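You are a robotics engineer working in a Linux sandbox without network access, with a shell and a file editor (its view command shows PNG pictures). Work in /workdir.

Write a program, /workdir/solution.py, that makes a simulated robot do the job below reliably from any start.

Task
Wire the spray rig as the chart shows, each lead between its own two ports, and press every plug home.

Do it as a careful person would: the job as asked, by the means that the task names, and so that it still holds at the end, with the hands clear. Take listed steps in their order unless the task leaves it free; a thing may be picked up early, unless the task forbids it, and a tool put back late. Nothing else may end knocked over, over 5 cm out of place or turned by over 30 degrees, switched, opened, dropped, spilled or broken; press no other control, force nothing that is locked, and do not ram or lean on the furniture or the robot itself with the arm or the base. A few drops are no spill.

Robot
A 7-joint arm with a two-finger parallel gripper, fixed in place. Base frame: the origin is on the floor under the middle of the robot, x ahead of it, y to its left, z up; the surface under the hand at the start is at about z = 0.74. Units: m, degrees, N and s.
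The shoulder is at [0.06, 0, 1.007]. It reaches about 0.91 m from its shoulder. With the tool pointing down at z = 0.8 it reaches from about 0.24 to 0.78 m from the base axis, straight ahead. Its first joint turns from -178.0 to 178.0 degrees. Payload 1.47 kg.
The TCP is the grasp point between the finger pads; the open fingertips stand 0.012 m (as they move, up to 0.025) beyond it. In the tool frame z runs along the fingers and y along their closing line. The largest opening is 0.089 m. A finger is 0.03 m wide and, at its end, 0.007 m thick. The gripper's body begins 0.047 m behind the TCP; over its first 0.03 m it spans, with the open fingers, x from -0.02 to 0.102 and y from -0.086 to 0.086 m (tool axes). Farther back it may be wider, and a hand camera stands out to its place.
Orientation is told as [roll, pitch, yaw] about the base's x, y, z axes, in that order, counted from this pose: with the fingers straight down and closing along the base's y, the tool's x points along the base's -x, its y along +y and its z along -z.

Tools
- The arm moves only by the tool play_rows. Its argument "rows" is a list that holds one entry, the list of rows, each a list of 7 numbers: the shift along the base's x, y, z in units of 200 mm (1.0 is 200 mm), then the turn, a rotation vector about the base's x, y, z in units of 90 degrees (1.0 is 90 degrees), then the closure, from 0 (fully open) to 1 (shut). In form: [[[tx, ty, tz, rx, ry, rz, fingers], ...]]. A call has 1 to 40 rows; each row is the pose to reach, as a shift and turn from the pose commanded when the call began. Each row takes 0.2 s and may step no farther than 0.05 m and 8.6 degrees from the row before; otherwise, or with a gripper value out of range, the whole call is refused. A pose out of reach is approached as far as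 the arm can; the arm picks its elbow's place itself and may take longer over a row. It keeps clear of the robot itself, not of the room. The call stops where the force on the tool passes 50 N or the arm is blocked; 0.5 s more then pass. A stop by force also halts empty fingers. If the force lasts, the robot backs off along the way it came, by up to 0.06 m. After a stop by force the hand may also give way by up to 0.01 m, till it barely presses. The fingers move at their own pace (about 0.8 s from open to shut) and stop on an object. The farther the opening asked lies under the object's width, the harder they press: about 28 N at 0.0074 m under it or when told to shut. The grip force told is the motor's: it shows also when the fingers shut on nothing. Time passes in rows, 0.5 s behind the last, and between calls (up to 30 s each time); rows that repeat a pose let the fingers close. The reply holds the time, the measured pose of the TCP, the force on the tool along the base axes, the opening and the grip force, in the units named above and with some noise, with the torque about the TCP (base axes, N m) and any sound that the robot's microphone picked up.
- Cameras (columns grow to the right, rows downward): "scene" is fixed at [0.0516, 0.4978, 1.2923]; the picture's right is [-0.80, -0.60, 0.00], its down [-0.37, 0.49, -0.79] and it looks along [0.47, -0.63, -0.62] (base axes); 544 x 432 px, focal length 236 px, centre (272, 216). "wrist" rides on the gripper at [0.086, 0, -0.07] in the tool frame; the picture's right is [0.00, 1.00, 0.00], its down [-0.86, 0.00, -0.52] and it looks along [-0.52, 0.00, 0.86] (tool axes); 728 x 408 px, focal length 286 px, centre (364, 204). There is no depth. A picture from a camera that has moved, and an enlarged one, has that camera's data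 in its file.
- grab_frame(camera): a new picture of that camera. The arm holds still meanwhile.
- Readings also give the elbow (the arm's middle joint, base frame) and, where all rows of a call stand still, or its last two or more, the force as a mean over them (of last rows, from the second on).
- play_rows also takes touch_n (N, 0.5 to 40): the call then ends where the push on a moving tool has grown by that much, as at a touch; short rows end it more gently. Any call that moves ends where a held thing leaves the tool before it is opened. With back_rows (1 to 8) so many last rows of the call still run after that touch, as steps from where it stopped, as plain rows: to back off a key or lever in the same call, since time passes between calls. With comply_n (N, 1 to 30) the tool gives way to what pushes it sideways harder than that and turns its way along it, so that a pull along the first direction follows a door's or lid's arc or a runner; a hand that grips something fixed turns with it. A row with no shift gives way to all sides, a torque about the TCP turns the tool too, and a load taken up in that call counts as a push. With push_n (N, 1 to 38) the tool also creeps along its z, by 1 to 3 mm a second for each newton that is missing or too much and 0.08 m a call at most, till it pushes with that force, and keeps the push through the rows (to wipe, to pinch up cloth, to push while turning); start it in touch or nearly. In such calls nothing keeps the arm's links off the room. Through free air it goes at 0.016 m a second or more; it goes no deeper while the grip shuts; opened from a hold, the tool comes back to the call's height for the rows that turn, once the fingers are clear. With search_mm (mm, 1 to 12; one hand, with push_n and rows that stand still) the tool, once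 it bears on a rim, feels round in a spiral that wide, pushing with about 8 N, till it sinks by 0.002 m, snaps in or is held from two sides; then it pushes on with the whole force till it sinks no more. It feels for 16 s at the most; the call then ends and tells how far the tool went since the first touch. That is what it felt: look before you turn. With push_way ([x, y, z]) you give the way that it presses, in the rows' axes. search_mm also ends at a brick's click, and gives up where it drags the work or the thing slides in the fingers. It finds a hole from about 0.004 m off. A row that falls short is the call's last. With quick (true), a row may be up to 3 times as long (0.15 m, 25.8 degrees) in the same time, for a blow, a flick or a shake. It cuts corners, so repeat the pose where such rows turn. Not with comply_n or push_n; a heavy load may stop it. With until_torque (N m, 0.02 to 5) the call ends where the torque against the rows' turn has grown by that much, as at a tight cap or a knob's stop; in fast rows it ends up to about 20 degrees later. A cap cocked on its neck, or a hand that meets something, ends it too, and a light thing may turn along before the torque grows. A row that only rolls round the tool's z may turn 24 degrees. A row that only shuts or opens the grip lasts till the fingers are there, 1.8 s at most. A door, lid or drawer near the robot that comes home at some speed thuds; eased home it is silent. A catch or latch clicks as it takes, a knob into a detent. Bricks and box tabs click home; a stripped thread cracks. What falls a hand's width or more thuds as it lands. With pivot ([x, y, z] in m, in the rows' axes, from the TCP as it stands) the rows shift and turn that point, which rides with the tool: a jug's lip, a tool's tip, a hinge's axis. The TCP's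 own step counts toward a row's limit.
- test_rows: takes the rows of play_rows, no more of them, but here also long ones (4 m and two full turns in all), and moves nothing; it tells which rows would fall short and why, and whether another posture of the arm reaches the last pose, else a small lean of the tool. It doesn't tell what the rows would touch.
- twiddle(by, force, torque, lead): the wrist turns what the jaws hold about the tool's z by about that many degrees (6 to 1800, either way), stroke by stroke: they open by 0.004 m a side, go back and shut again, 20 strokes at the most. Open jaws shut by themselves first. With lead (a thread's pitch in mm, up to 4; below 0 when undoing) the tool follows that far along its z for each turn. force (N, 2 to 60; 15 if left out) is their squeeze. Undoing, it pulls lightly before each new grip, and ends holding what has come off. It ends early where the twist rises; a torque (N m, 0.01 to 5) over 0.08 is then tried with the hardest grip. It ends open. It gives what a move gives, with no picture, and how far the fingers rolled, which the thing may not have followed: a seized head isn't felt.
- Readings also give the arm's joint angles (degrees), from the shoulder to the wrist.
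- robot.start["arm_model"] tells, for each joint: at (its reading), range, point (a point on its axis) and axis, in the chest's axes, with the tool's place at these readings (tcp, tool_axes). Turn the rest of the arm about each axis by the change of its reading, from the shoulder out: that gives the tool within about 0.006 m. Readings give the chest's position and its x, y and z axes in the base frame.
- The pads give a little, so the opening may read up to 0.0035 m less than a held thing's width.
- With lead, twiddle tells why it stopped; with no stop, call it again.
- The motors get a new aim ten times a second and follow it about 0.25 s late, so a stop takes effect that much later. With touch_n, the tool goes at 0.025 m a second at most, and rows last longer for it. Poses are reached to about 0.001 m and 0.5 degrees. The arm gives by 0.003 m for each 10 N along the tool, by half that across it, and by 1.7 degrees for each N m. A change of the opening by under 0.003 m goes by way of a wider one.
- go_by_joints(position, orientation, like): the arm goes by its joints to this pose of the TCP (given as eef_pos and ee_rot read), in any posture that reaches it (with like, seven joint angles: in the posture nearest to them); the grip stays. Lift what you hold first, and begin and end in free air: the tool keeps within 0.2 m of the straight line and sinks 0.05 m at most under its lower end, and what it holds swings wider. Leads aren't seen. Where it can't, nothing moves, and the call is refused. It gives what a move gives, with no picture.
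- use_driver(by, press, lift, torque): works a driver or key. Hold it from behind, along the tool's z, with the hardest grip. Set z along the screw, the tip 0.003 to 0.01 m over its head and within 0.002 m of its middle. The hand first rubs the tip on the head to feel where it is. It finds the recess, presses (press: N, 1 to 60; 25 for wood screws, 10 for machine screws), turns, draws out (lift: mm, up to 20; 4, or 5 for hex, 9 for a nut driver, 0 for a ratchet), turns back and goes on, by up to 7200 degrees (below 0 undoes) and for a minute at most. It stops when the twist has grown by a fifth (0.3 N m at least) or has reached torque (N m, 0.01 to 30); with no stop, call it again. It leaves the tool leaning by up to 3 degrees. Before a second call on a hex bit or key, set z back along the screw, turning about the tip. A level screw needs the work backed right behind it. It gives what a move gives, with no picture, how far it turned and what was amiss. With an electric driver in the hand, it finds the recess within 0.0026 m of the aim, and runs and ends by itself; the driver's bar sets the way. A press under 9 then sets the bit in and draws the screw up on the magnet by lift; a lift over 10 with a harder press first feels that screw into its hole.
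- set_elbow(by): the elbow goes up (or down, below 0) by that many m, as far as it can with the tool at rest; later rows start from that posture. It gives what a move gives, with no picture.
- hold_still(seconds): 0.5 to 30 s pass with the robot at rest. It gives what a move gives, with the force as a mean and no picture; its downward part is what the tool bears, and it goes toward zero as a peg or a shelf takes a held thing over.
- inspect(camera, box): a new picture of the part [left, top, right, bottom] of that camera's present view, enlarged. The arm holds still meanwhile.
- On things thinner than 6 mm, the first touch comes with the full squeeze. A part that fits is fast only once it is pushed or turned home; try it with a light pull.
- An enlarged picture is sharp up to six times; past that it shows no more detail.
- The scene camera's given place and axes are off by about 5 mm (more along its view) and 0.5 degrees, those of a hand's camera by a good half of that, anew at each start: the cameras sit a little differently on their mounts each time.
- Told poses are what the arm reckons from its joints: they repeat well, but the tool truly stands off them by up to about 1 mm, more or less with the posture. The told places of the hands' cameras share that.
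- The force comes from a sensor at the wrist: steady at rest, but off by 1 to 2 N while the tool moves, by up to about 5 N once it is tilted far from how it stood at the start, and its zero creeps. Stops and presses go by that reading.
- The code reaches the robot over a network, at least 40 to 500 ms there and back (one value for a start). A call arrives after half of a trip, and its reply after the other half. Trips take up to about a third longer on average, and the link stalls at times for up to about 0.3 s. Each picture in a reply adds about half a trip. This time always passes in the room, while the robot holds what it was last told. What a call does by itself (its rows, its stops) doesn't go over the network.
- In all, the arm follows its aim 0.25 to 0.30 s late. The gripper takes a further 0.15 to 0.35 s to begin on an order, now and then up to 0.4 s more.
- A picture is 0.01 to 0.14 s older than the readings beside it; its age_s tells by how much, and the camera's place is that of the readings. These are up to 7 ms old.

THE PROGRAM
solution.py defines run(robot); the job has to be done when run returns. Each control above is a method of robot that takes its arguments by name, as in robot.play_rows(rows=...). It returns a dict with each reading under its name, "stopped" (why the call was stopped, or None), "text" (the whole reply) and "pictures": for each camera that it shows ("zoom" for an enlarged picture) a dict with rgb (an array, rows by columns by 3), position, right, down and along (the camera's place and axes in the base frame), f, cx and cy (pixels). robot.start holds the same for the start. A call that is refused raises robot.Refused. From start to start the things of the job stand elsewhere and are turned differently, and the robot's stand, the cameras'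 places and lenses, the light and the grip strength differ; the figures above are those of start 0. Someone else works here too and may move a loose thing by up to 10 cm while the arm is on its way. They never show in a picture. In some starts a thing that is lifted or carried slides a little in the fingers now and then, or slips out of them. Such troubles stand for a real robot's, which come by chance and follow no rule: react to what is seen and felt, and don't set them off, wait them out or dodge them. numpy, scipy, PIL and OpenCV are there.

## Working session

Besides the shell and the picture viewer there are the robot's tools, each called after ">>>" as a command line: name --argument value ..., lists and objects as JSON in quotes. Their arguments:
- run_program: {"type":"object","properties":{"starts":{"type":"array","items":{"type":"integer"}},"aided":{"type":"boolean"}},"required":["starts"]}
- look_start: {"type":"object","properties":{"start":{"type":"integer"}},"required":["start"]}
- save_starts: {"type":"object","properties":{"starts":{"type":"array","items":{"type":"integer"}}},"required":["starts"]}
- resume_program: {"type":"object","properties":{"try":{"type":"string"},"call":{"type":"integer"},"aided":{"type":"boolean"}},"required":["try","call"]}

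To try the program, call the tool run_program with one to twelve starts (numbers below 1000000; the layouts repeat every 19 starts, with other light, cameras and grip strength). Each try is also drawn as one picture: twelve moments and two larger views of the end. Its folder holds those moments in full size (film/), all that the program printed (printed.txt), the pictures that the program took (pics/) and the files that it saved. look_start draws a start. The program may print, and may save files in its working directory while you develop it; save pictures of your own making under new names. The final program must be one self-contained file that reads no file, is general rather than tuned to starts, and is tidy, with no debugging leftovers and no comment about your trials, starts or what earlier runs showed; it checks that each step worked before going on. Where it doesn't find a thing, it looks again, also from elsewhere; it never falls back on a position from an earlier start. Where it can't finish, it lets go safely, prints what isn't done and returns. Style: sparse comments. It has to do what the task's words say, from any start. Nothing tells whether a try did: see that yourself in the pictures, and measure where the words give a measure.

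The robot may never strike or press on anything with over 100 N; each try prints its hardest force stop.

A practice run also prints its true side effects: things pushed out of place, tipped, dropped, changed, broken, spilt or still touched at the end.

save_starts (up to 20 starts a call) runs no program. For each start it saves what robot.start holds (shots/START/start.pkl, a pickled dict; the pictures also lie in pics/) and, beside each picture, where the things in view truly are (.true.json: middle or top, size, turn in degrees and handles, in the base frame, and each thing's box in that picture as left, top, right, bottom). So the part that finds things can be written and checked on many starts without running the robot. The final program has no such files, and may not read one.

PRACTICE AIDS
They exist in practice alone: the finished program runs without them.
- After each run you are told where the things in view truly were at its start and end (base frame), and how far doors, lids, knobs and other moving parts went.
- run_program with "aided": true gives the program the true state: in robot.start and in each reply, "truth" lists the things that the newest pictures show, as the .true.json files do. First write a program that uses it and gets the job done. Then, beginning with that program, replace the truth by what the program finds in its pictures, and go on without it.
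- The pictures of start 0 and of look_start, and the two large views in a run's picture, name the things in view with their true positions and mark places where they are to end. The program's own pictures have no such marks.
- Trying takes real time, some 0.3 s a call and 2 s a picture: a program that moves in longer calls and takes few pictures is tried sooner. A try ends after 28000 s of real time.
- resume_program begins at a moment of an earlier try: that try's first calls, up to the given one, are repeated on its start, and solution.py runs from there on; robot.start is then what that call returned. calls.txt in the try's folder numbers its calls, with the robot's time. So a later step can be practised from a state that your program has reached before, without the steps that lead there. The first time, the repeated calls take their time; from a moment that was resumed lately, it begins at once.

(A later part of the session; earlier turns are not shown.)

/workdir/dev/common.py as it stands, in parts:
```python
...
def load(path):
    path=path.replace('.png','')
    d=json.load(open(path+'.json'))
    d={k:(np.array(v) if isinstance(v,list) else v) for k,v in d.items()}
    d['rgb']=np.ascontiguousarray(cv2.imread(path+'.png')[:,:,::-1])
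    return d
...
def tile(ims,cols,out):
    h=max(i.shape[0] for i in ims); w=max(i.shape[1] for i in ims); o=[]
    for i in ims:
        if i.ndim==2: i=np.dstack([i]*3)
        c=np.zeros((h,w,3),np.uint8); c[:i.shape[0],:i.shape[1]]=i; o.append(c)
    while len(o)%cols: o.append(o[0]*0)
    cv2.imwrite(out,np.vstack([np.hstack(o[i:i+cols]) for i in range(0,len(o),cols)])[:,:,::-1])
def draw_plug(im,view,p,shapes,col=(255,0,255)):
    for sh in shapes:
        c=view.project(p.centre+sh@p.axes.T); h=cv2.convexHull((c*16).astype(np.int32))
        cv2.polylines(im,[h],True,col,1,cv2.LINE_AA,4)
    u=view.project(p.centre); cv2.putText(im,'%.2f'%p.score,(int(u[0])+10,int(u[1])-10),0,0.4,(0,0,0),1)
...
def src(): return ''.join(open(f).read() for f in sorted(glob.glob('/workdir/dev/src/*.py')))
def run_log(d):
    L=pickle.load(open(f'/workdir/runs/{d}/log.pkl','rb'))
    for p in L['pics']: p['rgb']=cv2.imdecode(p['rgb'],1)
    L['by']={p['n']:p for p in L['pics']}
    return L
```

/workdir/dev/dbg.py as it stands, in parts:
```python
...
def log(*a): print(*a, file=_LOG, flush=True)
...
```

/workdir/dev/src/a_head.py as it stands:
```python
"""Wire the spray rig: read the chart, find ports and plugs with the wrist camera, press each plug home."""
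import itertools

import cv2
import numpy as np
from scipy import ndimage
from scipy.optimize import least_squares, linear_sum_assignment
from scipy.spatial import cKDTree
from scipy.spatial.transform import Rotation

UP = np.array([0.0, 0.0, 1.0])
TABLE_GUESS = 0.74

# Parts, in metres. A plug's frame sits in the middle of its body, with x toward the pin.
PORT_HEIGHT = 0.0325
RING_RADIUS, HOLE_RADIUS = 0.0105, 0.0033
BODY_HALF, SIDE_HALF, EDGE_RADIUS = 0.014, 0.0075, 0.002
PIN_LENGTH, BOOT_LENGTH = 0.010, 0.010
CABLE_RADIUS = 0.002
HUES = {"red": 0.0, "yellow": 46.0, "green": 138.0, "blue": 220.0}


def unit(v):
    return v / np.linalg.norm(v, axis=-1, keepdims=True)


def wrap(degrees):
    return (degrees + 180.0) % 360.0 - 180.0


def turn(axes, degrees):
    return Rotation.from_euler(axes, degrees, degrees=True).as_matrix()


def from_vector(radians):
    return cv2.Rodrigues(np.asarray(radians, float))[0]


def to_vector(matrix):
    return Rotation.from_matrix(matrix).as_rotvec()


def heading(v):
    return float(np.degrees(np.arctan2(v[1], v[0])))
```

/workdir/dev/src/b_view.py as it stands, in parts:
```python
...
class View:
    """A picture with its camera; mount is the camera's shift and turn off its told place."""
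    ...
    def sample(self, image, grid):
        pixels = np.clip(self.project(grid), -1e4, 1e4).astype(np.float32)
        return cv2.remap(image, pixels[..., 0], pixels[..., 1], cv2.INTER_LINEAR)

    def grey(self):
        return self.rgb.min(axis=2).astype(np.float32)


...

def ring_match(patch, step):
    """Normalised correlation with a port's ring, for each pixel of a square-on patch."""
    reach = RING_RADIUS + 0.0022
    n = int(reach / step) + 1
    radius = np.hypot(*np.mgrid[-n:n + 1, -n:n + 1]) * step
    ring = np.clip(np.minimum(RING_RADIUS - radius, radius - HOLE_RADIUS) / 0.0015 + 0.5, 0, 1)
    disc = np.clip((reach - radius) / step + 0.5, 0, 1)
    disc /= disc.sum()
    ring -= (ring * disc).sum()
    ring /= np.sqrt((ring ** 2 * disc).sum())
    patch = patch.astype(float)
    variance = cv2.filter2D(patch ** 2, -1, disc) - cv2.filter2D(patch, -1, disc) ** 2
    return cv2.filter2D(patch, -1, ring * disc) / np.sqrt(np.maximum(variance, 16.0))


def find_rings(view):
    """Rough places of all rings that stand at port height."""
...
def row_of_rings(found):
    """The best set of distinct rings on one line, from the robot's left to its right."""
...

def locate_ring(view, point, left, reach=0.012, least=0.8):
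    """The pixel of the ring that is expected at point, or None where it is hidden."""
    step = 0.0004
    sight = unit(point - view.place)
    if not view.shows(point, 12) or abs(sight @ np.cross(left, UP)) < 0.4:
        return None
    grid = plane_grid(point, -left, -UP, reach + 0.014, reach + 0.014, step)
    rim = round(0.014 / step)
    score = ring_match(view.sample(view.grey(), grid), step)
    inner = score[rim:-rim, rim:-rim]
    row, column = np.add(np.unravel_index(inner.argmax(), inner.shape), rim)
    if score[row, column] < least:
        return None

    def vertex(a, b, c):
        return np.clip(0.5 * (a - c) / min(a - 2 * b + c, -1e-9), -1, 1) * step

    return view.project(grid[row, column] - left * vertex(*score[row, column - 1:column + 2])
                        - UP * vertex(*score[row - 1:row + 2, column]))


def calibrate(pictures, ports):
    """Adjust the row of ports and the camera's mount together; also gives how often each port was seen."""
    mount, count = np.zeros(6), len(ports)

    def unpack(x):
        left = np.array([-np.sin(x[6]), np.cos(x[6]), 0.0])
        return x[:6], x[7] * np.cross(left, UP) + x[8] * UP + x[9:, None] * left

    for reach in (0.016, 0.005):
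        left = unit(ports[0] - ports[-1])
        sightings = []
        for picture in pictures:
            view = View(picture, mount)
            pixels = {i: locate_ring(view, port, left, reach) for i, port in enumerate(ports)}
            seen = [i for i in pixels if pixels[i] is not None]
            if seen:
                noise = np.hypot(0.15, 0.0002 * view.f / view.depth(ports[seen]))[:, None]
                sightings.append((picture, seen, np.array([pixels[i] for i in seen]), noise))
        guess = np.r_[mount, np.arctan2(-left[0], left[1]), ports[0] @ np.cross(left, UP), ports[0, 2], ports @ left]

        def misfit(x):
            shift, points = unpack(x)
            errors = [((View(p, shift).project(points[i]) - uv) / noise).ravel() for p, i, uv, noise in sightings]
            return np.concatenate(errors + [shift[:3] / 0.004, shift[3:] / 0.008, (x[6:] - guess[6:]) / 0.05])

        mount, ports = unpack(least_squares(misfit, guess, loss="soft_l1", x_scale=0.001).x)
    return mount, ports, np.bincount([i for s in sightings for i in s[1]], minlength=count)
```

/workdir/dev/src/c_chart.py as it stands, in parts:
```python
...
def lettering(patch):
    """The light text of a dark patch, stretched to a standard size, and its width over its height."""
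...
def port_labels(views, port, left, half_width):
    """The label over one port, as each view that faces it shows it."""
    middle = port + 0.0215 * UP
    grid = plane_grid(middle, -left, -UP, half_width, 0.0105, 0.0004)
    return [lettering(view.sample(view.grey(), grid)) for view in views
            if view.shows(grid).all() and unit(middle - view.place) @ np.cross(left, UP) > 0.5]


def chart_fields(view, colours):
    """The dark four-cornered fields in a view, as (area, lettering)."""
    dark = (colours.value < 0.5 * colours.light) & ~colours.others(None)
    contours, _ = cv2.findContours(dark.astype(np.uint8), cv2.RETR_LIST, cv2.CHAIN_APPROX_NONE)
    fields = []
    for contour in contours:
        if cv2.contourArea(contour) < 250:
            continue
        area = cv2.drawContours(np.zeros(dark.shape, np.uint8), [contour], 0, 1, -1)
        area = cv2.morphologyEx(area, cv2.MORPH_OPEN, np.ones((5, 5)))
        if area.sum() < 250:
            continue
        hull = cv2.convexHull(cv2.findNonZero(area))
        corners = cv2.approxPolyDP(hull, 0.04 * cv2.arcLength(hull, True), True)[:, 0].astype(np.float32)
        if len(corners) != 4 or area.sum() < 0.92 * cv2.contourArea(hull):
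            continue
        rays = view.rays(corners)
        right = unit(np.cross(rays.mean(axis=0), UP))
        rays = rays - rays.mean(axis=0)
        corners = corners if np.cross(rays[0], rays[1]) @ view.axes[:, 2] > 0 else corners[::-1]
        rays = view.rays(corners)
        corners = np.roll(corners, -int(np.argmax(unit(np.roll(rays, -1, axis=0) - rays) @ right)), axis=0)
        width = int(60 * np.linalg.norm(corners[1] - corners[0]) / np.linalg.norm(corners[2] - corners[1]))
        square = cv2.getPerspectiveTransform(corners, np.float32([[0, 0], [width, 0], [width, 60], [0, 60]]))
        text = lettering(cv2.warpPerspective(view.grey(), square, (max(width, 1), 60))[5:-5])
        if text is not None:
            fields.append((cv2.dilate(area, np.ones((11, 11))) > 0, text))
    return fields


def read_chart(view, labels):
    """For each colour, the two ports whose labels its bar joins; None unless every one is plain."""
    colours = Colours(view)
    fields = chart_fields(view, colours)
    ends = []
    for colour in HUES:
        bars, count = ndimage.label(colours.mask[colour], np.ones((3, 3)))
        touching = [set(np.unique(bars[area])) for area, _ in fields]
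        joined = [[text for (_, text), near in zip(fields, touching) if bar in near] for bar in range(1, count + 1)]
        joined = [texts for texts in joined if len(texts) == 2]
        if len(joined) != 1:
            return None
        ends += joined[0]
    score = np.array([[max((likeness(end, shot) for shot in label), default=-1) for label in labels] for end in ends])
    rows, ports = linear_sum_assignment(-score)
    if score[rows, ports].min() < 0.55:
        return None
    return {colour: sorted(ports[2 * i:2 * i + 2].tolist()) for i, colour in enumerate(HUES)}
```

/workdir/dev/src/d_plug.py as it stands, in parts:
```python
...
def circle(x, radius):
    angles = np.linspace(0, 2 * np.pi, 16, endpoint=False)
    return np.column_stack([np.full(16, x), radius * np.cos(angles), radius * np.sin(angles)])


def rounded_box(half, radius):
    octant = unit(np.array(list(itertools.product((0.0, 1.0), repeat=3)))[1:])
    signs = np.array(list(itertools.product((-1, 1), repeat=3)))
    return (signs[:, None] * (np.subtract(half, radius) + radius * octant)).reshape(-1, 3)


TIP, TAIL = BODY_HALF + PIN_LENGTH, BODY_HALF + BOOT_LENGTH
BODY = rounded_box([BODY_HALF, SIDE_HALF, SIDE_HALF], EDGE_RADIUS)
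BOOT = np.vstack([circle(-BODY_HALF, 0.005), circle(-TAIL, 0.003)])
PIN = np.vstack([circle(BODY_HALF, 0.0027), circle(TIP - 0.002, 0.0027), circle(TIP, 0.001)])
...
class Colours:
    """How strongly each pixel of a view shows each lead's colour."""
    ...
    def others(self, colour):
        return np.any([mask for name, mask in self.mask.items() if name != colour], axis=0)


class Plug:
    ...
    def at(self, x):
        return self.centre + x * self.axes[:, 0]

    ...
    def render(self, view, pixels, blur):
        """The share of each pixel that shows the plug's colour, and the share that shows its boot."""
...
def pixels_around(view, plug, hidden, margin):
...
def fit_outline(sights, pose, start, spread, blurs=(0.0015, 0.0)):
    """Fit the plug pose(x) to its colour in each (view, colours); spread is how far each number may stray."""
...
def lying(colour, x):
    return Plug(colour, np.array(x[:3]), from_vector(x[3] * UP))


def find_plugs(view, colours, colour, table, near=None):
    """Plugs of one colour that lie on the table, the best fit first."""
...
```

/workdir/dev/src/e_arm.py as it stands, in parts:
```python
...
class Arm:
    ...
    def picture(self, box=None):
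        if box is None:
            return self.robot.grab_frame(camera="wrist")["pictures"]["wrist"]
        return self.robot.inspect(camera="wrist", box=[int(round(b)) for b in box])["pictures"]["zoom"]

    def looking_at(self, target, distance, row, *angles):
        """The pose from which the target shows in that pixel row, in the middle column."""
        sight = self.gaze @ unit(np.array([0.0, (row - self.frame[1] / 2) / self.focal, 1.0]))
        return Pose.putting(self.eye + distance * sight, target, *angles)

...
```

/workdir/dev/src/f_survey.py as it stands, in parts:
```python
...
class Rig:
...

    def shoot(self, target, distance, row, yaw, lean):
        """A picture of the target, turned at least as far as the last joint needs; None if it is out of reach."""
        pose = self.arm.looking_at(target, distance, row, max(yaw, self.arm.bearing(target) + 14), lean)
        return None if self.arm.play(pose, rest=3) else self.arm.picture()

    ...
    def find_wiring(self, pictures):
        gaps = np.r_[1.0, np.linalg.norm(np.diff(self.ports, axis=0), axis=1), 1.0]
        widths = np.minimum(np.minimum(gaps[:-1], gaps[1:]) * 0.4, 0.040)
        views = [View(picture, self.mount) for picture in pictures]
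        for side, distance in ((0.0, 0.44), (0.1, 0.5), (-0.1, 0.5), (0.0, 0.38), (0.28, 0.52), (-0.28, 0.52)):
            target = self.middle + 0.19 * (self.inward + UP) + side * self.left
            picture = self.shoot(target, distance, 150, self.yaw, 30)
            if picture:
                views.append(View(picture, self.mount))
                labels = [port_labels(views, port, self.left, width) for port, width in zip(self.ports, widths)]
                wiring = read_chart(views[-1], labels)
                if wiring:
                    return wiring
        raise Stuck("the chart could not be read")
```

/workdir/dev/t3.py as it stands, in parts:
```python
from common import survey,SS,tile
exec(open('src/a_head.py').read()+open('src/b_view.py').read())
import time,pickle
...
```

>>> run_program --starts '[1,8,11,2]' --aided true

```text
start 1: the program ran to its end; ended at 74 s after 38 calls; force stops 0; side effects: none; picture: runs/006_start1/film.png
truly, at the start (base frame, m): red lead middle [0.54, 0.214, 0.744]; red plug middle [0.576, 0.079, 0.747], turned 59.0 degrees; red plug middle [0.622, 0.093, 0.747], turned 92.0 degrees; blue lead middle [0.408, -0.232, 0.743]; blue plug middle [0.432, -0.091, 0.747], turned 171.0 degrees; blue plug middle [0.478, -0.107, 0.747], turned 168.0 degrees; yellow lead middle [0.456, 0.253, 0.744]; yellow plug middle [0.435, 0.107, 0.747], turned 164.0 degrees; yellow plug middle [0.483, 0.118, 0.747], turned -138.0 degrees; green lead middle [0.617, -0.256, 0.743]; green plug middle [0.619, -0.114, 0.747], turned -54.0 degrees; green plug middle [0.666, -0.122, 0.747], turned -32.0 degrees
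truly, at the end (base frame, m): red lead middle [0.54, 0.214, 0.744]; red plug middle [0.576, 0.079, 0.747], turned 59.0 degrees; red plug middle [0.622, 0.093, 0.747], turned 92.0 degrees; blue lead middle [0.409, -0.232, 0.743]; blue plug middle [0.434, -0.092, 0.747], turned 164.0 degrees; blue plug middle [0.478, -0.107, 0.747], turned 106.0 degrees; yellow lead middle [0.456, 0.253, 0.744]; yellow plug middle [0.435, 0.107, 0.747], turned 164.0 degrees; yellow plug middle [0.483, 0.118, 0.747], turned -138.0 degrees; green lead middle [0.617, -0.256, 0.743]; green plug middle [0.619, -0.114, 0.747], turned -54.0 degrees; green plug middle [0.666, -0.122, 0.747], turned -32.0 degrees; wiring chart middle [0.868, -0.069, 0.918], turned -89.0 degrees
{'red': [0, 3], 'yellow': [2, 6], 'green': [5, 7], 'blue': [1, 4]} [ 0.0021 -0.0017  0.0006  0.0002 -0.0024 -0.0016] [ 0.6815 -0.0513  0.7741] 0.09837207520764417
touch [ 0.0002 -0.0008 -0.0013]

start 8: the program ran to its end; ended at 50 s after 32 calls; force stops 0; side effects: none; picture: runs/006_start8/film.png
truly, at the start (base frame, m): red lead middle [0.571, 0.025, 0.743]; red plug middle [0.51, -0.106, 0.747], turned 63.0 degrees; red plug middle [0.557, -0.113, 0.747], turned 74.0 degrees; blue lead middle [0.492, -0.433, 0.744]; blue plug middle [0.463, -0.293, 0.747], turned -96.0 degrees; blue plug middle [0.511, -0.293, 0.747], turned -109.0 degrees; yellow lead middle [0.447, 0.118, 0.743]; yellow plug middle [0.488, -0.019, 0.747], turned 0.0 degrees; yellow plug middle [0.531, 0.003, 0.747], turned -179.0 degrees; green lead middle [0.556, -0.401, 0.744]; green plug middle [0.554, -0.268, 0.747], turned -40.0 degrees; green plug middle [0.601, -0.258, 0.747], turned 86.0 degrees
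truly, at the end (base frame, m): red lead middle [0.571, 0.025, 0.743]; red plug middle [0.51, -0.106, 0.747], turned 63.0 degrees; red plug middle [0.557, -0.113, 0.747], turned 74.0 degrees; blue lead middle [0.492, -0.433, 0.744]; blue plug middle [0.463, -0.293, 0.747], turned 94.0 degrees; blue plug middle [0.511, -0.293, 0.747], turned -104.0 degrees; yellow lead middle [0.447, 0.118, 0.743]; yellow plug middle [0.488, -0.019, 0.747], turned 0.0 degrees; yellow plug middle [0.531, 0.003, 0.747], turned -179.0 degrees; green lead middle [0.556, -0.401, 0.744]; green plug middle [0.554, -0.268, 0.747], turned -40.0 degrees; green plug middle [0.601, -0.258, 0.747], turned 86.0 degrees
{'red': [0, 3], 'yellow': [2, 6], 'green': [5, 7], 'blue': [1, 4]} [-0.0012  0.      0.001   0.0007 -0.0039 -0.0013] [ 0.6815 -0.0987  0.7748] -0.07191966194986192
touch [-0.0001 -0.0002 -0.0013]

start 11: the program ran to its end; ended at 59 s after 32 calls; force stops 0; side effects: none; picture: runs/006_start11/film.png
truly, at the start (base frame, m): red lead middle [0.527, -0.124, 0.743]; red plug middle [0.528, -0.27, 0.747], turned 103.0 degrees; red plug middle [0.57, -0.247, 0.747], turned 150.0 degrees; blue lead middle [0.4, -0.504, 0.743]; blue plug middle [0.45, -0.371, 0.747], turned 160.0 degrees; blue plug middle [0.491, -0.395, 0.747], turned 157.0 degrees; yellow lead middle [0.488, 0.011, 0.743]; yellow plug middle [0.427, -0.118, 0.747], turned -42.0 degrees; yellow plug middle [0.474, -0.131, 0.747], turned 52.0 degrees; green lead middle [0.57, -0.451, 0.743]; green plug middle [0.622, -0.319, 0.747], turned -75.0 degrees; green plug middle [0.663, -0.343, 0.747], turned -52.0 degrees
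truly, at the end (base frame, m): red lead middle [0.527, -0.124, 0.743]; red plug middle [0.528, -0.27, 0.747], turned 103.0 degrees; red plug middle [0.57, -0.247, 0.747], turned 150.0 degrees; blue lead middle [0.4, -0.504, 0.743]; blue plug middle [0.45, -0.371, 0.747], turned 77.0 degrees; blue plug middle [0.491, -0.395, 0.747], turned 117.0 degrees; yellow lead middle [0.488, 0.011, 0.743]; yellow plug middle [0.427, -0.118, 0.747], turned -42.0 degrees; yellow plug middle [0.474, -0.131, 0.747], turned 52.0 degrees; green lead middle [0.57, -0.451, 0.743]; green plug middle [0.622, -0.319, 0.747], turned -75.0 degrees; green plug middle [0.663, -0.343, 0.747], turned -52.0 degrees; wiring chart middle [0.871, -0.232, 0.918], turned -89.0 degrees
{'red': [0, 3], 'yellow': [2, 6], 'green': [5, 7], 'blue': [1, 4]} [-0.0026 -0.0012  0.0005  0.0009  0.0026  0.0073] [ 0.6819 -0.2494  0.7734] -0.07404395443736764
touch [ 0.      0.0002 -0.0005]

start 2: the program crashed; ended at 40 s after 25 calls; force stops 0; side effects: none; picture: runs/006_start2/film.png
truly, at the start (base frame, m): red lead middle [0.643, 0.118, 0.743]; red plug middle [0.594, -0.016, 0.747], turned -28.0 degrees; red plug middle [0.641, -0.025, 0.747], turned -39.0 degrees; blue lead middle [0.576, -0.262, 0.744]; blue plug middle [0.476, -0.156, 0.747], turned 59.0 degrees; blue plug middle [0.519, -0.134, 0.747], turned 51.0 degrees; yellow lead middle [0.493, 0.232, 0.743]; yellow plug middle [0.55, 0.101, 0.747], turned 7.0 degrees; yellow plug middle [0.59, 0.127, 0.747], turned 52.0 degrees; green lead middle [0.618, -0.266, 0.745]; green plug middle [0.587, -0.123, 0.747], turned -80.0 degrees; green plug middle [0.638, -0.132, 0.747], turned -59.0 degrees
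truly, at the end (base frame, m): red lead middle [0.643, 0.118, 0.743]; red plug middle [0.641, -0.025, 0.747], turned -39.0 degrees; blue lead middle [0.576, -0.262, 0.744]; yellow lead middle [0.493, 0.232, 0.743]; yellow plug middle [0.55, 0.101, 0.747], turned 7.0 degrees; yellow plug middle [0.59, 0.127, 0.747], turned 52.0 degrees; green lead middle [0.618, -0.266, 0.745]
Traceback (most recent call last):
  File "solution.py", line 652, in run
    arm=Arm(robot); rig=Rig(arm)
                        ~~~^^^^^
  File "solution.py", line 568, in __init__
    self.wiring = self.find_wiring(pictures)
                  ~~~~~~~~~~~~~~~~^^^^^^^^^^
  File "solution.py", line 619, in find_wiring
    raise Stuck("the chart could not be read")
<run_path>.Stuck: the chart could not be read
```

```bash
cd /workdir/dev; cat > show.py <<'E'
import sys
from common import *
L=run_log(sys.argv[1]); ns=[int(a) for a in sys.argv[3:]]; sc=float(sys.argv[2])
ims=[]
for n in ns:
    im=cv2.resize(L['by'][n]['rgb'],None,fx=sc,fy=sc,interpolation=cv2.INTER_AREA); cv2.putText(im,str(n),(4,16),0,0.55,(255,0,255),1); ims.append(im)
tile(ims,min(len(ims),int(2.01/sc)),'a.png')
E
cut -c1-200 ../runs/006_start1/log.txt; grep grab ../runs/006_start2/log.txt | tr -d '\n'; python3 -c "
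from common import *
a=run_log('006_start2')['pics']; b=run_log('006_start1')['pics']
tile([p['rgb'] for p in [a[6],b[6],b[-5],b[-4],b[-3],b[-1]]],2,'a.png')"
```

```text
  #1 grab_frame
  #2 go_b  7.6 [0.4399, -0.0997, 1.0598] [-0.1, -20.1, 1.4] F [-0.2, -0.1, -0.3] w 0.0889 [-39, -33, 16, 136, 20, 58, 147] 
  #3 play  9.2 [0.4405, -0.1, 1.0597] [-0.2, -20.0, 1.5] F [-0.1, -0.2, -0.1] w 0.0889 [-39, -33, 16, 136, 20, 58, 147] ['mean force: [-0.12, -0.22, -0.14]']
  #4 grab_frame
  #5 play  13.2 [0.5368, -0.2238, 0.8837] [-0.1, -29.7, -7.2] F [-0.4, 0.0, -0.4] w 0.0889 [-39, 5, 15, 136, 35, 12, 129] ['mean force: [-0.07, -0.57, -0.42]']
  #6 grab_frame
  #7 play  16.4 [0.5552, -0.0715, 0.8751] [-0.1, -29.9, 9.2] F [-0.5, -0.1, -0.2] w 0.0889 [-30, 2, 24, 141, 41, 9, 124] ['mean force: [-0.57, 0.12, -0.3]']
  #8 grab_frame
  #9 play  19.6 [0.5508, 0.0746, 0.8844] [0.0, -29.8, 26.8] F [-0.3, -0.2, -0.2] w 0.0889 [-20, 0, 31, 141, 41, 12, 124] ['mean force: [-0.41, 0.17, -0.32]']
  #10 grab_frame
  #11 play  22.9 [0.5987, -0.0642, 0.9467] [0.0, 0.1, 9.4] F [0.1, -0.1, 0.0] w 0.0889 [-28, 16, 24, 101, -7, 63, 168] ['mean force: [-0.16, -0.4, 0.14]']
  #12 grab_frame
  #13 play  27.2 [0.5033, -0.0685, 0.9298] [-0.2, 0.1, 84.9] F [0.1, 0.1, 0.1] w 0.0889 [-34, -1, 25, 125, 0, 56, 85] ['mean force: [-0.19, -0.07, 0.05]']
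  #14 grab_frame
  #15 play  32.6 [0.6451, -0.0921, 1.2263] [-0.1, -29.9, 10.5] F [-0.4, -0.1, -0.4] w 0.0889 [-32, 5, 20, 79, 9, 68, 156] ['mean force: [-0.21, -0.23, -0.04]']
  #16 grab_frame
  #17 play  35.7 [0.608, -0.0326, 1.2644] [0.1, -30.0, 17.2] F [-0.4, -0.2, -0.3] w 0.0889 [-30, -1, 21, 79, 13, 74, 153] ['mean force: [-0.76, 0.12, -0.27]']
  #18 grab_frame
  #19 play  39.2 [0.5961, -0.1666, 1.2644] [0.2, -29.9, 3.2] F [-0.6, -0.2, -0.5] w 0.0889 [-35, 1, 14, 76, 12, 74, 154] ['mean force: [-0.49, -0.36, -0.35]']
  #20 grab_frame
  #21 play  42.7 [0.691, -0.0832, 1.1875] [0.0, -29.8, 10.4] F [-0.4, 0.0, -0.2] w 0.0889 [-32, 13, 25, 76, 3, 63, 160] ['mean force: [-0.19, 0.05, -0.38]']
  #22 grab_frame
  #23 go_b  48.3 [0.5265, -0.0525, 1.1332] [0.0, 8.3, -179.9] F [-0.1, -0.2, -0.2] w 0.0889 [-8, -7, 1, 100, 1, 79, -7] 
  #24 play  49.9 [0.5269, -0.0525, 1.1332] [0.0, 7.5, -180.0] F [-0.3, -0.1, 0.0] w 0.0889 [-8, -6, 1, 99, 1, 80, -7] ['mean force: [-0.17, -0.08, -0.06]']
  #25 inspect
  #26 play  55.8 [0.4425, -0.059, 0.9331] [-0.1, -0.1, 71.7] F [-0.1, 0.1, -0.2] w 0.0283 [-18, -13, 8, 137, 2, 56, 97] ['mean force: [-0.07, 0.14, -0.2]']
  #27 inspect
  #28 play  58.9 [0.4303, -0.1036, 0.7922] [-0.3, -20.2, 71.0] F [-0.4, 0.0, -0.2] w 0.0283 [-20, 5, -2, 144, 35, 37, 56] ['mean force: [0.02, -0.26, -0.57]']
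  #29 inspect
  #30 play {'touch_n': 2.5} 62.7 [0.4301, -0.1037, 0.769] [0.1, -20.4, 70.9] F [-0.7, 0.2, 0.1] w 0.0283 [-20, 9, -1, 143, 38, 34, 53] ["stopped in row 10: the force on the tool changed by as much as 
  #31 play  64.1 [0.43, -0.1036, 0.7699] [0.1, -20.4, 70.9] F [-0.3, 0.0, -0.4] w 0.0283 [-20, 9, -1, 143, 38, 34, 53] 
  #32 play  66.1 [0.4301, -0.1036, 0.7702] [0.1, -20.4, 70.9] F [-0.2, 0.0, 0.2] w 0.015 [-20, 9, -1, 143, 38, 34, 53] ['mean force: [-0.34, 0.05, -0.05]']
  #33 inspect
  #34 play  68.4 [0.43, -0.1037, 0.8204] [0.2, -20.4, 70.9] F [-0.1, -0.1, -0.6] w 0.015 [-20, 1, -3, 143, 31, 41, 60] 
  #35 inspect
  #36 play  70.7 [0.4302, -0.1039, 0.7701] [0.1, -20.4, 70.9] F [-0.3, -0.4, 0.3] w 0.015 [-20, 9, -2, 143, 38, 34, 53] 
  #37 play  72.5 [0.4301, -0.1038, 0.7701] [0.1, -20.4, 70.9] F [-0.2, 0.1, -0.4] w 0.028 [-20, 9, -2, 143, 38, 34, 53] ['mean force: [-0.18, -0.02, -0.23]']
  #38 play  74.2 [0.4302, -0.1036, 0.8202] [0.1, -20.4, 70.9] F [-0.2, 0.1, -0.4] w 0.028 [-20, 1, -3, 143, 31, 41, 60] 
  #1 grab_frame  #4 grab_frame  #6 grab_frame  #8 grab_frame  #10 grab_frame  #12 grab_frame  #14 grab_frame  #16 grab_frame  #18 grab_frame  #20 grab_frame  #22 grab_frame  #24 grab_frame
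```

View /workdir/dev/a.png

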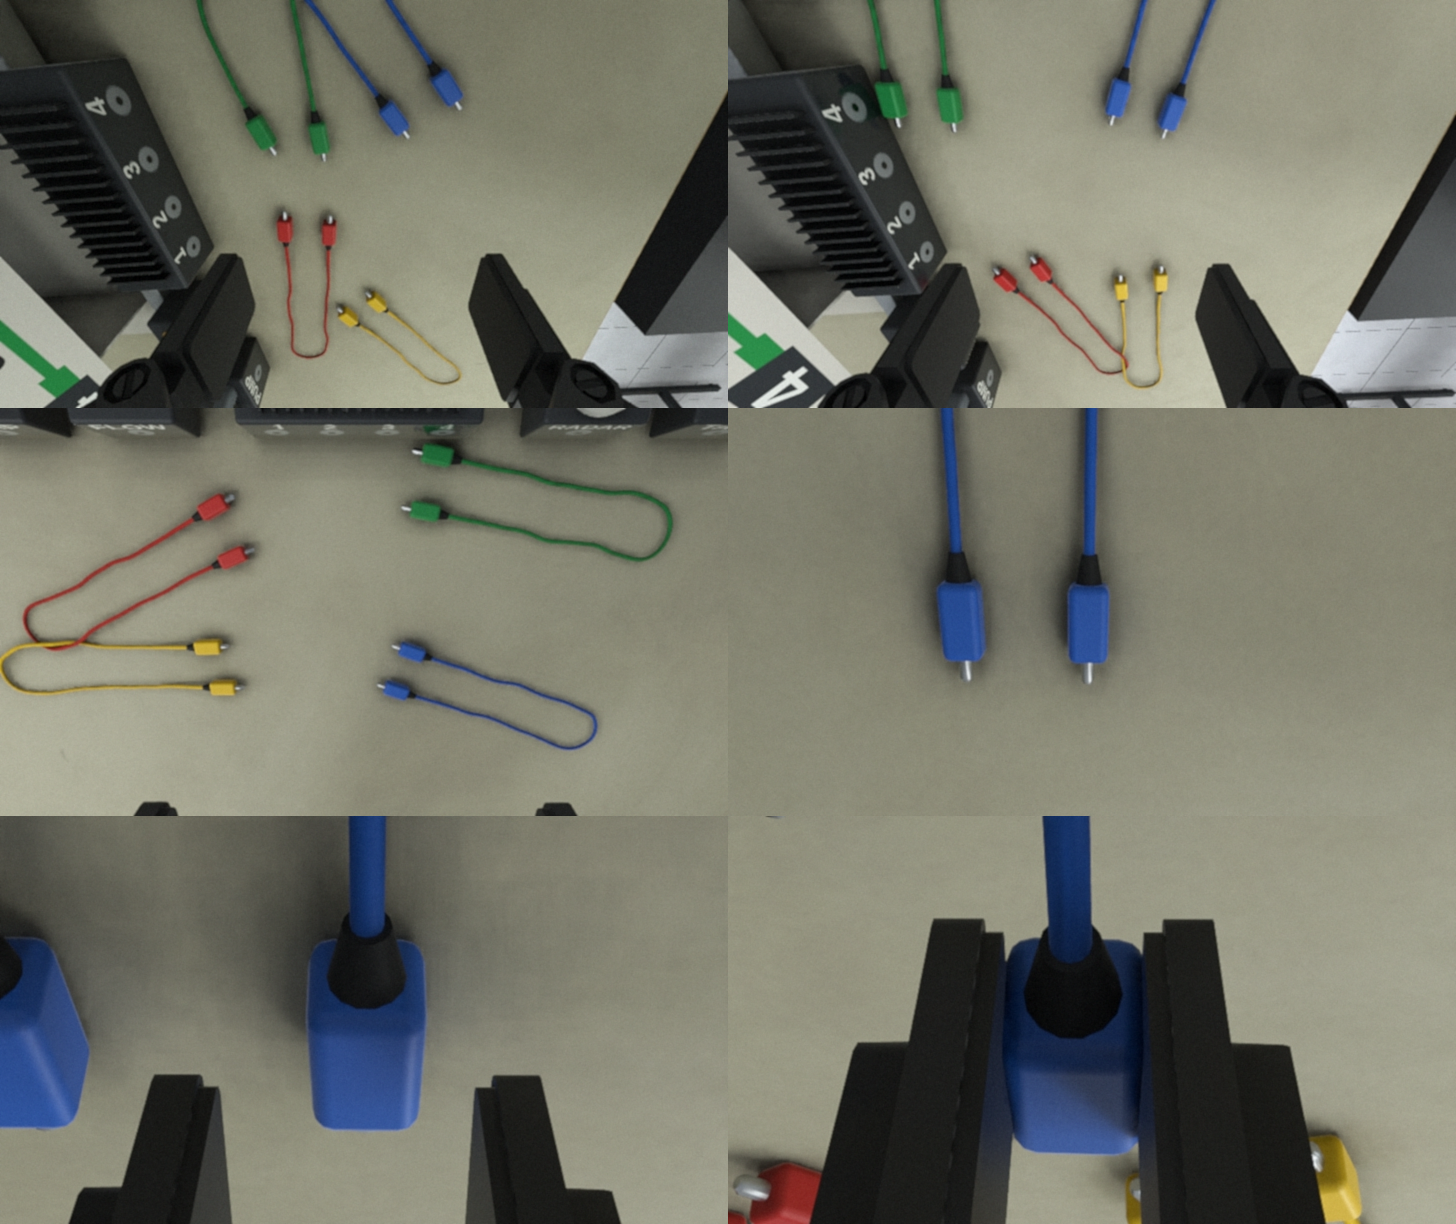

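```bash
cd /workdir/dev; cat > t5.py <<'E'
from common import *
exec(src())
np.set_printoptions(precision=2,suppress=True,linewidth=200)
ims=[]
for s in (2,1):
    L=run_log(f'006_start{s}'); P=L['pics']
    m,ports,seen=calibrate(P[1:7],row_of_rings(find_rings(View(P[1]))))
    v=View(P[7],m); C=Colours(v); F=chart_fields(v,C); im=v.rgb.copy()
    for a,t in F: im[a&~ndimage.binary_erosion(a)]=(255,0,255)
    im[C.others(None)]=(0,255,255); ims+= [v.rgb,im]; print(len(F),C.light,seen)
tile(ims,2,'a.png')
# dims
G=globals(); data=[]
for s in (1,8,11):
    L=run_log(f'006_start{s}'); P=L['pics']; m=L['mount']; tab=L['ports'][0,2]-PORT_HEIGHT
    S=[(View(p,m),Colours(View(p,m))) for p in P[-4:-2]]
    p=min(find_plugs(*S[0],'blue',tab),key=lambda p:p.centre[0])
    p=fit_outline(S,lambda x:lying('blue',x),np.r_[p.centre,np.radians(p.yaw)],np.array([.01,.01,.01,.3]))
    D=[(v,px,c.cover['blue'][px[:,1],px[:,0]]) for v,c in S for px in [pixels_around(v,p,c.others('blue'),.003)]]
    def f(x):
        bh,sh,er,bl,r0,r1,cr=x[4:]
        G['BODY']=rounded_box([bh,sh,sh],er); G['BOOT']=np.vstack([circle(-bh,r0),circle(-bh-bl,r1)]); G['STUB']=np.vstack([circle(-bh-bl,cr),circle(-bh-bl-.012,cr)])
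        return np.concatenate([lying('blue',x).render(v,px,1.3)[0]-o for v,px,o in D])
    r=least_squares(f,np.r_[p.centre,np.radians(p.yaw),.014,.0075,.002,.01,.005,.003,.002],x_scale=1e-3)
    print(s,tab,r.x*1000,r.cost,[t['centre'] for t in P[-4]['truth'] if t['name']=='blue plug'][0])
E
python3 t5.py
```

```text
8 185.24740600585938 [3 4 6 6 6 6 4 3]
11 194.9149627685547 [3 4 6 6 6 5 4 3]
1 0.741566473149164 [ 434.09  -91.82  749.44 1239.37   13.89    7.25    2.68   10.18    4.94    3.17    1.9 ] 9.445221967312353 [0.432, -0.091, 0.747]
8 0.7423244465992969 [ 463.68 -291.23  749.67 1600.62   13.83    7.21    2.5    10.2     5.01    3.27    1.87] 11.096253613499234 [0.463, -0.293, 0.747]
11 0.7408911053189758 [ 451.9  -369.8   748.58 1047.52   13.85    7.31    2.61   10.21    4.98    3.27    1.89] 5.163562108098851 [0.45, -0.371, 0.747]
```

View /workdir/dev/a.png

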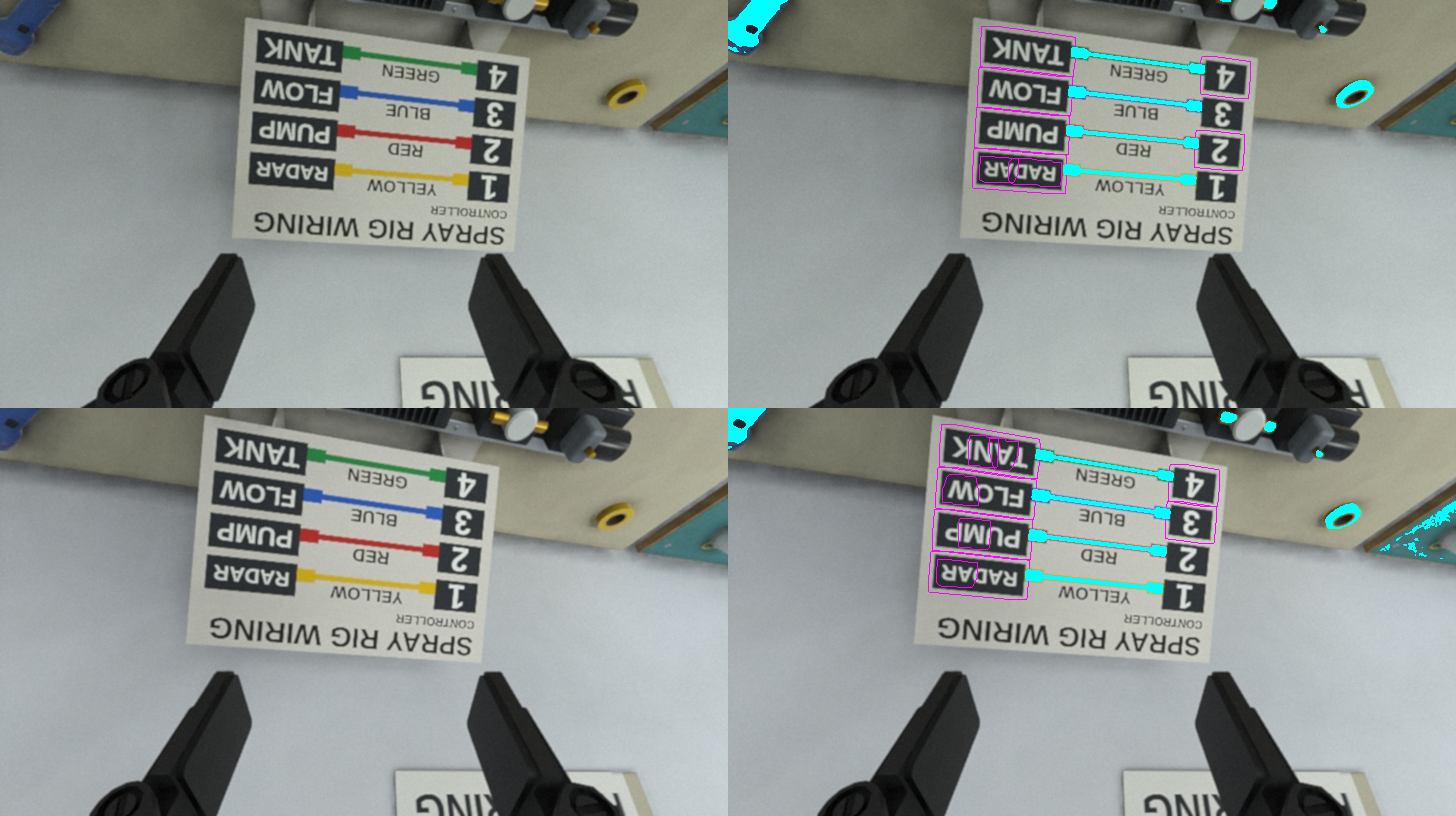

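```bash
cd /workdir/dev; python3 - <<'E'
import re
def sub(f,a,b):
    s=open(f).read(); assert s.count(a)==1,(f,a,s.count(a)); open(f,'w').write(s.replace(a,b))
s=open('src/c_chart.py').read()
i=s.index('def chart_fields'); j=s.index('def read_chart')
s=s[:i]+'''def chart_fields(view, colours):
    """The dark four-cornered fields in a view, as (area with a margin, lettering)."""
    dark = (colours.value < 0.58 * colours.light) & ~ndimage.binary_dilation(colours.others(None), iterations=2)
    contours, _ = cv2.findContours(dark.astype(np.uint8), cv2.RETR_LIST, cv2.CHAIN_APPROX_NONE)
    fields = []
    for contour in contours:
        hull, inside = cv2.convexHull(contour), -cv2.contourArea(contour, oriented=True)
        corners = cv2.approxPolyDP(hull, 0.04 * cv2.arcLength(hull, True), True)[:, 0].astype(np.float32)
        if len(corners) != 4 or inside < max(250, 0.6 * cv2.contourArea(hull)):
            continue
        rays = view.rays(corners)
        rightward = unit(np.roll(rays, -1, axis=0) - rays) @ np.cross(rays.mean(axis=0), UP)
        corners = np.roll(corners, -int(rightward.argmax()), axis=0)
        width = int(60 * np.linalg.norm(corners[1] - corners[0]) / np.linalg.norm(corners[2] - corners[1])) + 1
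        square = cv2.getPerspectiveTransform(corners, np.float32([[0, 0], [width, 0], [width, 60], [0, 60]]))
        text = lettering(cv2.warpPerspective(view.grey(), square, (width, 60))[3:-2])
        if text is not None:
            area = cv2.fillConvexPoly(np.zeros(dark.shape, np.uint8), hull, 1)
            fields.append((cv2.dilate(area, np.ones((11, 11))) > 0, text))
    return fields


'''+s[j:]
open('src/c_chart.py','w').write(s)
sub('src/a_head.py','0.014, 0.0075, 0.002\n','0.014, 0.0075, 0.003\n')
sub('src/a_head.py','0.0325','0.0322')
sub('src/a_head.py','CABLE_RADIUS = 0.002','CABLE_RADIUS, CABLE_LENGTH = 0.002, 0.46')
sub('src/d_plug.py','circle(-TAIL, 0.003)','circle(-TAIL, 0.0032)')
sub('src/f_survey.py','def shoot(self, target, distance, row, yaw, lean):','def shoot(self, target, distance, row, yaw, lean, box=None):')
sub('src/f_survey.py','rest=3) else self.arm.picture()','rest=3) else self.arm.picture(box)')
sub('src/f_survey.py','''            picture = self.shoot(target, distance, 150, self.yaw, 30)
            if picture:
                views.append(View(picture, self.mount))
                labels = [port_labels(views, port, self.left, width) for port, width in zip(self.ports, widths)]
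                wiring = read_chart(views[-1], labels)
                if wiring:
                    return wiring
''','''            picture = self.shoot(target, distance, 140, self.yaw, 30, self.arm.window(1.7, 0.5, 0.0))
            wiring = picture and read_chart(View(picture, self.mount), labels)
            if wiring:
                return wiring
''')
sub('src/f_survey.py','''        for side, distance in''','''        labels = [port_labels(views, port, self.left, width) for port, width in zip(self.ports, widths)]
        for side, distance in''')
sub('src/e_arm.py','''    def looking_at(''','''    def window(self, zoom, across, down):
        """A box of the picture; across and down slide it from one edge (0) to the other (1)."""
        corner = self.frame * (1 - 1 / zoom) * (across, down)
        return [*corner, *(corner + self.frame / zoom)]

    def looking_at(''')
sub('src/b_view.py','''def ring_match(patch, step):
    """Normalised correlation with a port's ring, for each pixel of a square-on patch."""
    reach = RING_RADIUS + 0.0022
''','''def ring_match(patch, step, reach=RING_RADIUS + 0.0022):
    """Normalised correlation with a port's ring, out to reach, for each pixel of a square-on patch."""
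''')
sub('src/b_view.py','def locate_ring(view, point, left, reach=0.012, least=0.8):','def locate_ring(view, point, left, slack, reach=RING_RADIUS + 0.0022):')
sub('src/b_view.py','reach + 0.014, reach + 0.014','slack + 0.014, slack + 0.014')
sub('src/b_view.py','ring_match(view.sample(view.grey(), grid), step)','ring_match(view.sample(view.grey(), grid), step, reach)')
sub('src/b_view.py','< least','< 0.8')
sub('src/b_view.py','for reach in (0.016','for slack in (0.016')
sub('src/b_view.py','port, left, reach) for','port, left, slack) for')
E
cat > ed.py <<'E'
def sub(f,a,b):
    f='/workdir/dev/'+f
    s=open(f).read(); assert s.count(a)==1,(f,a,s.count(a)); open(f,'w').write(s.replace(a,b))
def between(f,a,b,new):
    f='/workdir/dev/'+f
    s=open(f).read(); i=s.index(a); j=s.index(b,i+1); open(f,'w').write(s[:i]+new+s[j:])
E
cat > t5.py <<'E'
from common import *
exec(src().replace("    rows, ports = linear_sum_assignment(-score)\n","    rows, ports = linear_sum_assignment(-score); print(score[rows,ports],np.sort(score)[:,-2],end=' ')\n"))
np.set_printoptions(precision=2,suppress=True,linewidth=200)
for s in (2,1,8,11):
    L=run_log(f'006_start{s}'); P=L['pics']
    m,ports,seen=calibrate(P[1:7],row_of_rings(find_rings(View(P[1])))); left=unit(ports[0]-ports[-1])
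    V=[View(p,m) for p in P[1:7]]
    labels=[port_labels(V,p,left,w) for p,w in zip(ports,[.04,.04,.019,.019,.019,.019,.04,.04])]
    for p in P[7:9 if s<3 else 8]: print(read_chart(View(p,m),labels))
ims=[]
for s in (1,8,11):
    L=run_log(f'006_start{s}'); P=L['pics']; m=L['mount']; tab=L['ports'][0,2]-PORT_HEIGHT
    v=View(P[-4],m); p=min(find_plugs(v,Colours(v),'blue',tab),key=lambda p:p.centre[0])
    v0=View(P[-2],m)
    for pic in P[-2:]:
        v=View(pic,m); R=v.axes@v0.axes.T; c=v.place+R@(p.centre-v0.place); A=R@p.axes; C=Colours(v)
        q=fit_outline([(v,C)],lambda x:Plug('blue',c+A@x[:3],A@from_vector(x[3:])),np.zeros(6),np.array([.005,.002,.005,.02,.3,.02]))
        print(s,(q.centre-c)@A*1000,np.degrees(to_vector(A.T@q.axes)),(q.at(TIP)-c)@A*1000,q.score)
        im=v.rgb.copy(); draw_plug(im,v,q,(BODY,BOOT)); ims.append(im[50:,230:480])
    ims.append((C.cover['blue']*255).astype(np.uint8)[50:,230:480])
tile(ims,5,'a.png')
E
python3 t5.py
```

```text
[0.98 0.91 0.98 0.97 0.98 0.93 0.99 0.97] [0.61 0.45 0.55 0.4  0.51 0.14 0.64 0.43] {'red': [0, 3], 'yellow': [2, 6], 'green': [5, 7], 'blue': [1, 4]}
[0.99 0.73 0.99 0.89 0.98 0.95 0.97 0.97] [0.62 0.44 0.52 0.42 0.52 0.11 0.66 0.44] {'red': [0, 3], 'yellow': [2, 6], 'green': [5, 7], 'blue': [1, 4]}
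[0.97 0.96 0.99 0.96 0.98 0.96 0.98 0.95] [0.61 0.45 0.56 0.34 0.55 0.08 0.65 0.44] {'red': [0, 3], 'yellow': [2, 6], 'green': [5, 7], 'blue': [1, 4]}
[0.99 0.93 0.98 0.98 0.98 0.93 0.98 0.97] [0.63 0.48 0.61 0.33 0.56 0.13 0.64 0.42] {'red': [0, 3], 'yellow': [2, 6], 'green': [5, 7], 'blue': [1, 4]}
[0.98 0.96 0.99 0.92 0.93 0.96 0.98 0.95] [ 0.66  0.41  0.53  0.34  0.29 -0.    0.63  0.42] {'red': [0, 3], 'yellow': [2, 6], 'green': [5, 7], 'blue': [1, 4]}
[0.98 0.98 0.94 0.98 0.94 0.99 0.98 0.96] [0.43 0.64 0.36 0.48 0.03 0.14 0.39 0.61] {'red': [0, 3], 'yellow': [2, 6], 'green': [5, 7], 'blue': [1, 4]}
1 [ 0.66 -2.55  0.55] [0.57 0.56 0.53] [24.66 -2.32  0.32] 0.7867160021548281
1 [ 1.88 -2.61  0.05] [0.89 0.34 0.39] [25.88 -2.45 -0.09] 0.7921480176880461
8 [ 3.7   0.11 -3.99] [-1.11  7.13 -0.45] [27.51 -0.11 -6.97] 0.5388858090828647
8 [ 4.27  0.14 -5.37] [-0.65 10.64 -0.39] [27.85 -0.05 -9.79] 0.5717231582297488
11 [ 0.24 -0.25  0.03] [-0.02 -0.72  0.68] [24.24  0.03  0.33] 0.8300711772088667
11 [ 0.72 -0.21 -0.18] [ 0.02 -0.75  0.68] [24.72  0.07  0.13] 0.8273613526152893
```

View /workdir/dev/a.png

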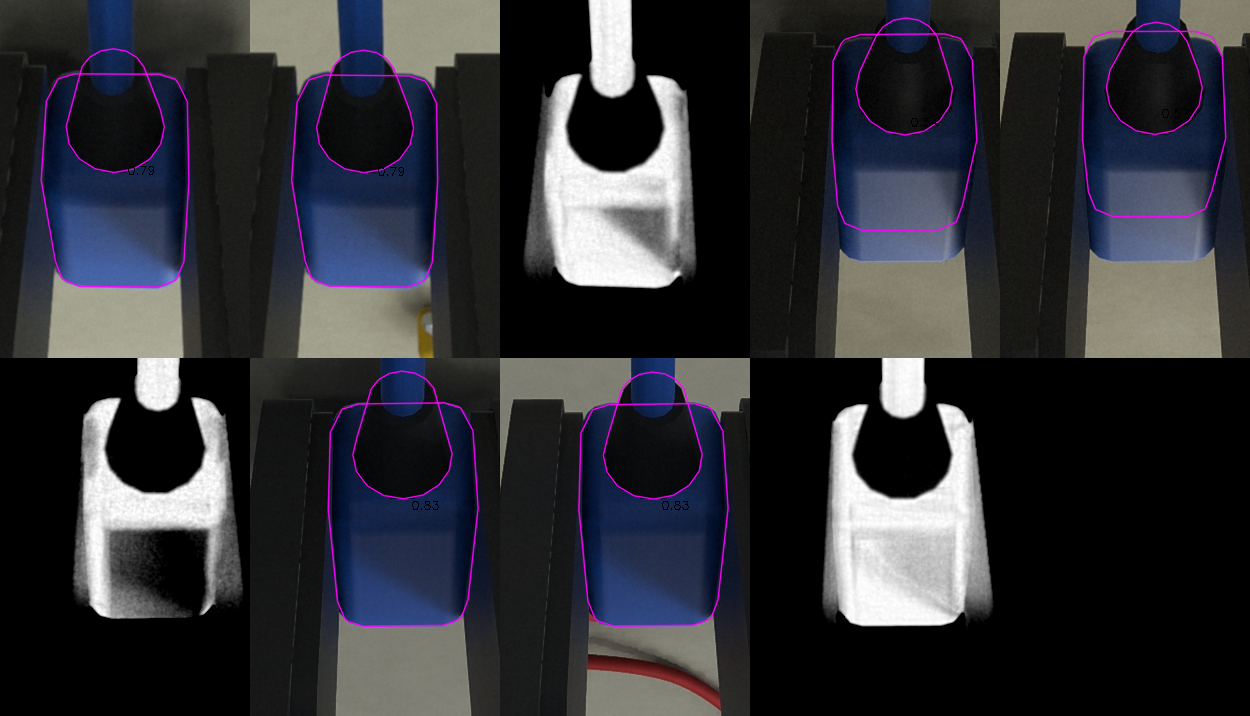

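```bash
cd /workdir/dev; cat > t6.py <<'E'
from common import *
exec(src())
import re
np.set_printoptions(precision=2,suppress=True,linewidth=200)
for s in (0,1,2,3,4,8,11,19):
    d=pickle.load(open(f'../shots/{s}/start.pkl','rb')); H=turn('xyz',d['ee_rot']); v=View(d['pictures']['wrist'])
    print(s,(v.place-d['eef_pos'])@H*1000,Rotation.from_matrix(H.T@v.axes).as_euler('xyz',degrees=True), (np.array(d['arm_model']['tcp'])+d['chest position']-d['eef_pos'])*1000)
for s in (1,8):
    L=run_log(f'006_start{s}'); last=None
    for l in open(f'../runs/006_start{s}/log.txt'):
        n=int(l.split()[0][1:]); a=re.findall(r'\[[^\]]*\]',l)
        if len(a)>2: last=eval(a[0]),eval(a[1])
        elif n in L['by'] and last:
            H=turn('xyz',last[1]); v=View(L['by'][n]); print(s,n,(v.place-last[0])@H*1000,end=' | ')
    print()
E
python3 t6.py
```

```text
0 [-85.38   1.6   70.35] [148.93   0.06  89.99] [ 0.3  0.3 -0.3]
1 [-84.8  -0.7  70.7] [148.91   0.06  90.  ] [-0.3  0.1  0.3]
2 [-85.6   1.7  70.7] [148.89   0.01  90.01] [ 0.   0.1 -0.1]
3 [-87.9   0.5  70.3] [148.9   -0.01  90.02] [ 0.1  0.  -0.2]
4 [-85.   -1.1  70.6] [148.75  -0.1   89.83] [ 0.   0.  -0.1]
8 [-86.08   2.2   70.84] [148.82   0.02  90.03] [-0.1  0.3 -0. ]
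11 [-85.28   1.37  70.65] [148.8    0.06  90.  ] [-0.1  0.  -0.1]
19 [-87.38   1.17  70.95] [149.    -0.02  89.99] [0.2 0.  0.2]
1 4 [-84.18  -0.75  70.01] | 1 6 [-84.15  -0.42  69.87] | 1 8 [-84.34  -0.98  69.84] | 1 10 [-84.98  -1.93  69.76] | 1 12 [-84.89  -0.77  70.65] | 1 14 [-86.62  -1.84  70.74] | 1 16 [-84.33  -0.98  69.72] | 1 18 [-84.95  -1.3   69.6 ] | 1 20 [-84.41  -0.94  69.54] | 1 22 [-84.24  -0.95  69.91] | 1 25 [-88.45   0.5   70.46] | 1 27 [-86.59  -1.63  70.65] | 1 29 [-85.94  -1.75  70.72] | 1 33 [-86.16  -2.33  70.99] | 1 35 [-85.86  -2.05  70.45] | 
8 4 [-85.88   1.96  70.51] | 8 6 [-86.04   2.02  71.06] | 8 8 [-85.75   1.97  70.41] | 8 10 [-84.7    1.85  70.51] | 8 12 [-85.77   1.78  70.8 ] | 8 14 [-83.98  -0.05  71.05] | 8 16 [-85.35   1.97  70.3 ] | 8 19 [-86.48  -2.02  70.75] | 8 21 [-84.39  -0.46  70.95] | 8 23 [-83.94  -0.05  70.14] | 8 27 [-84.16  -0.05  70.11] | 8 29 [-83.94  -0.15  70.14] | 
```

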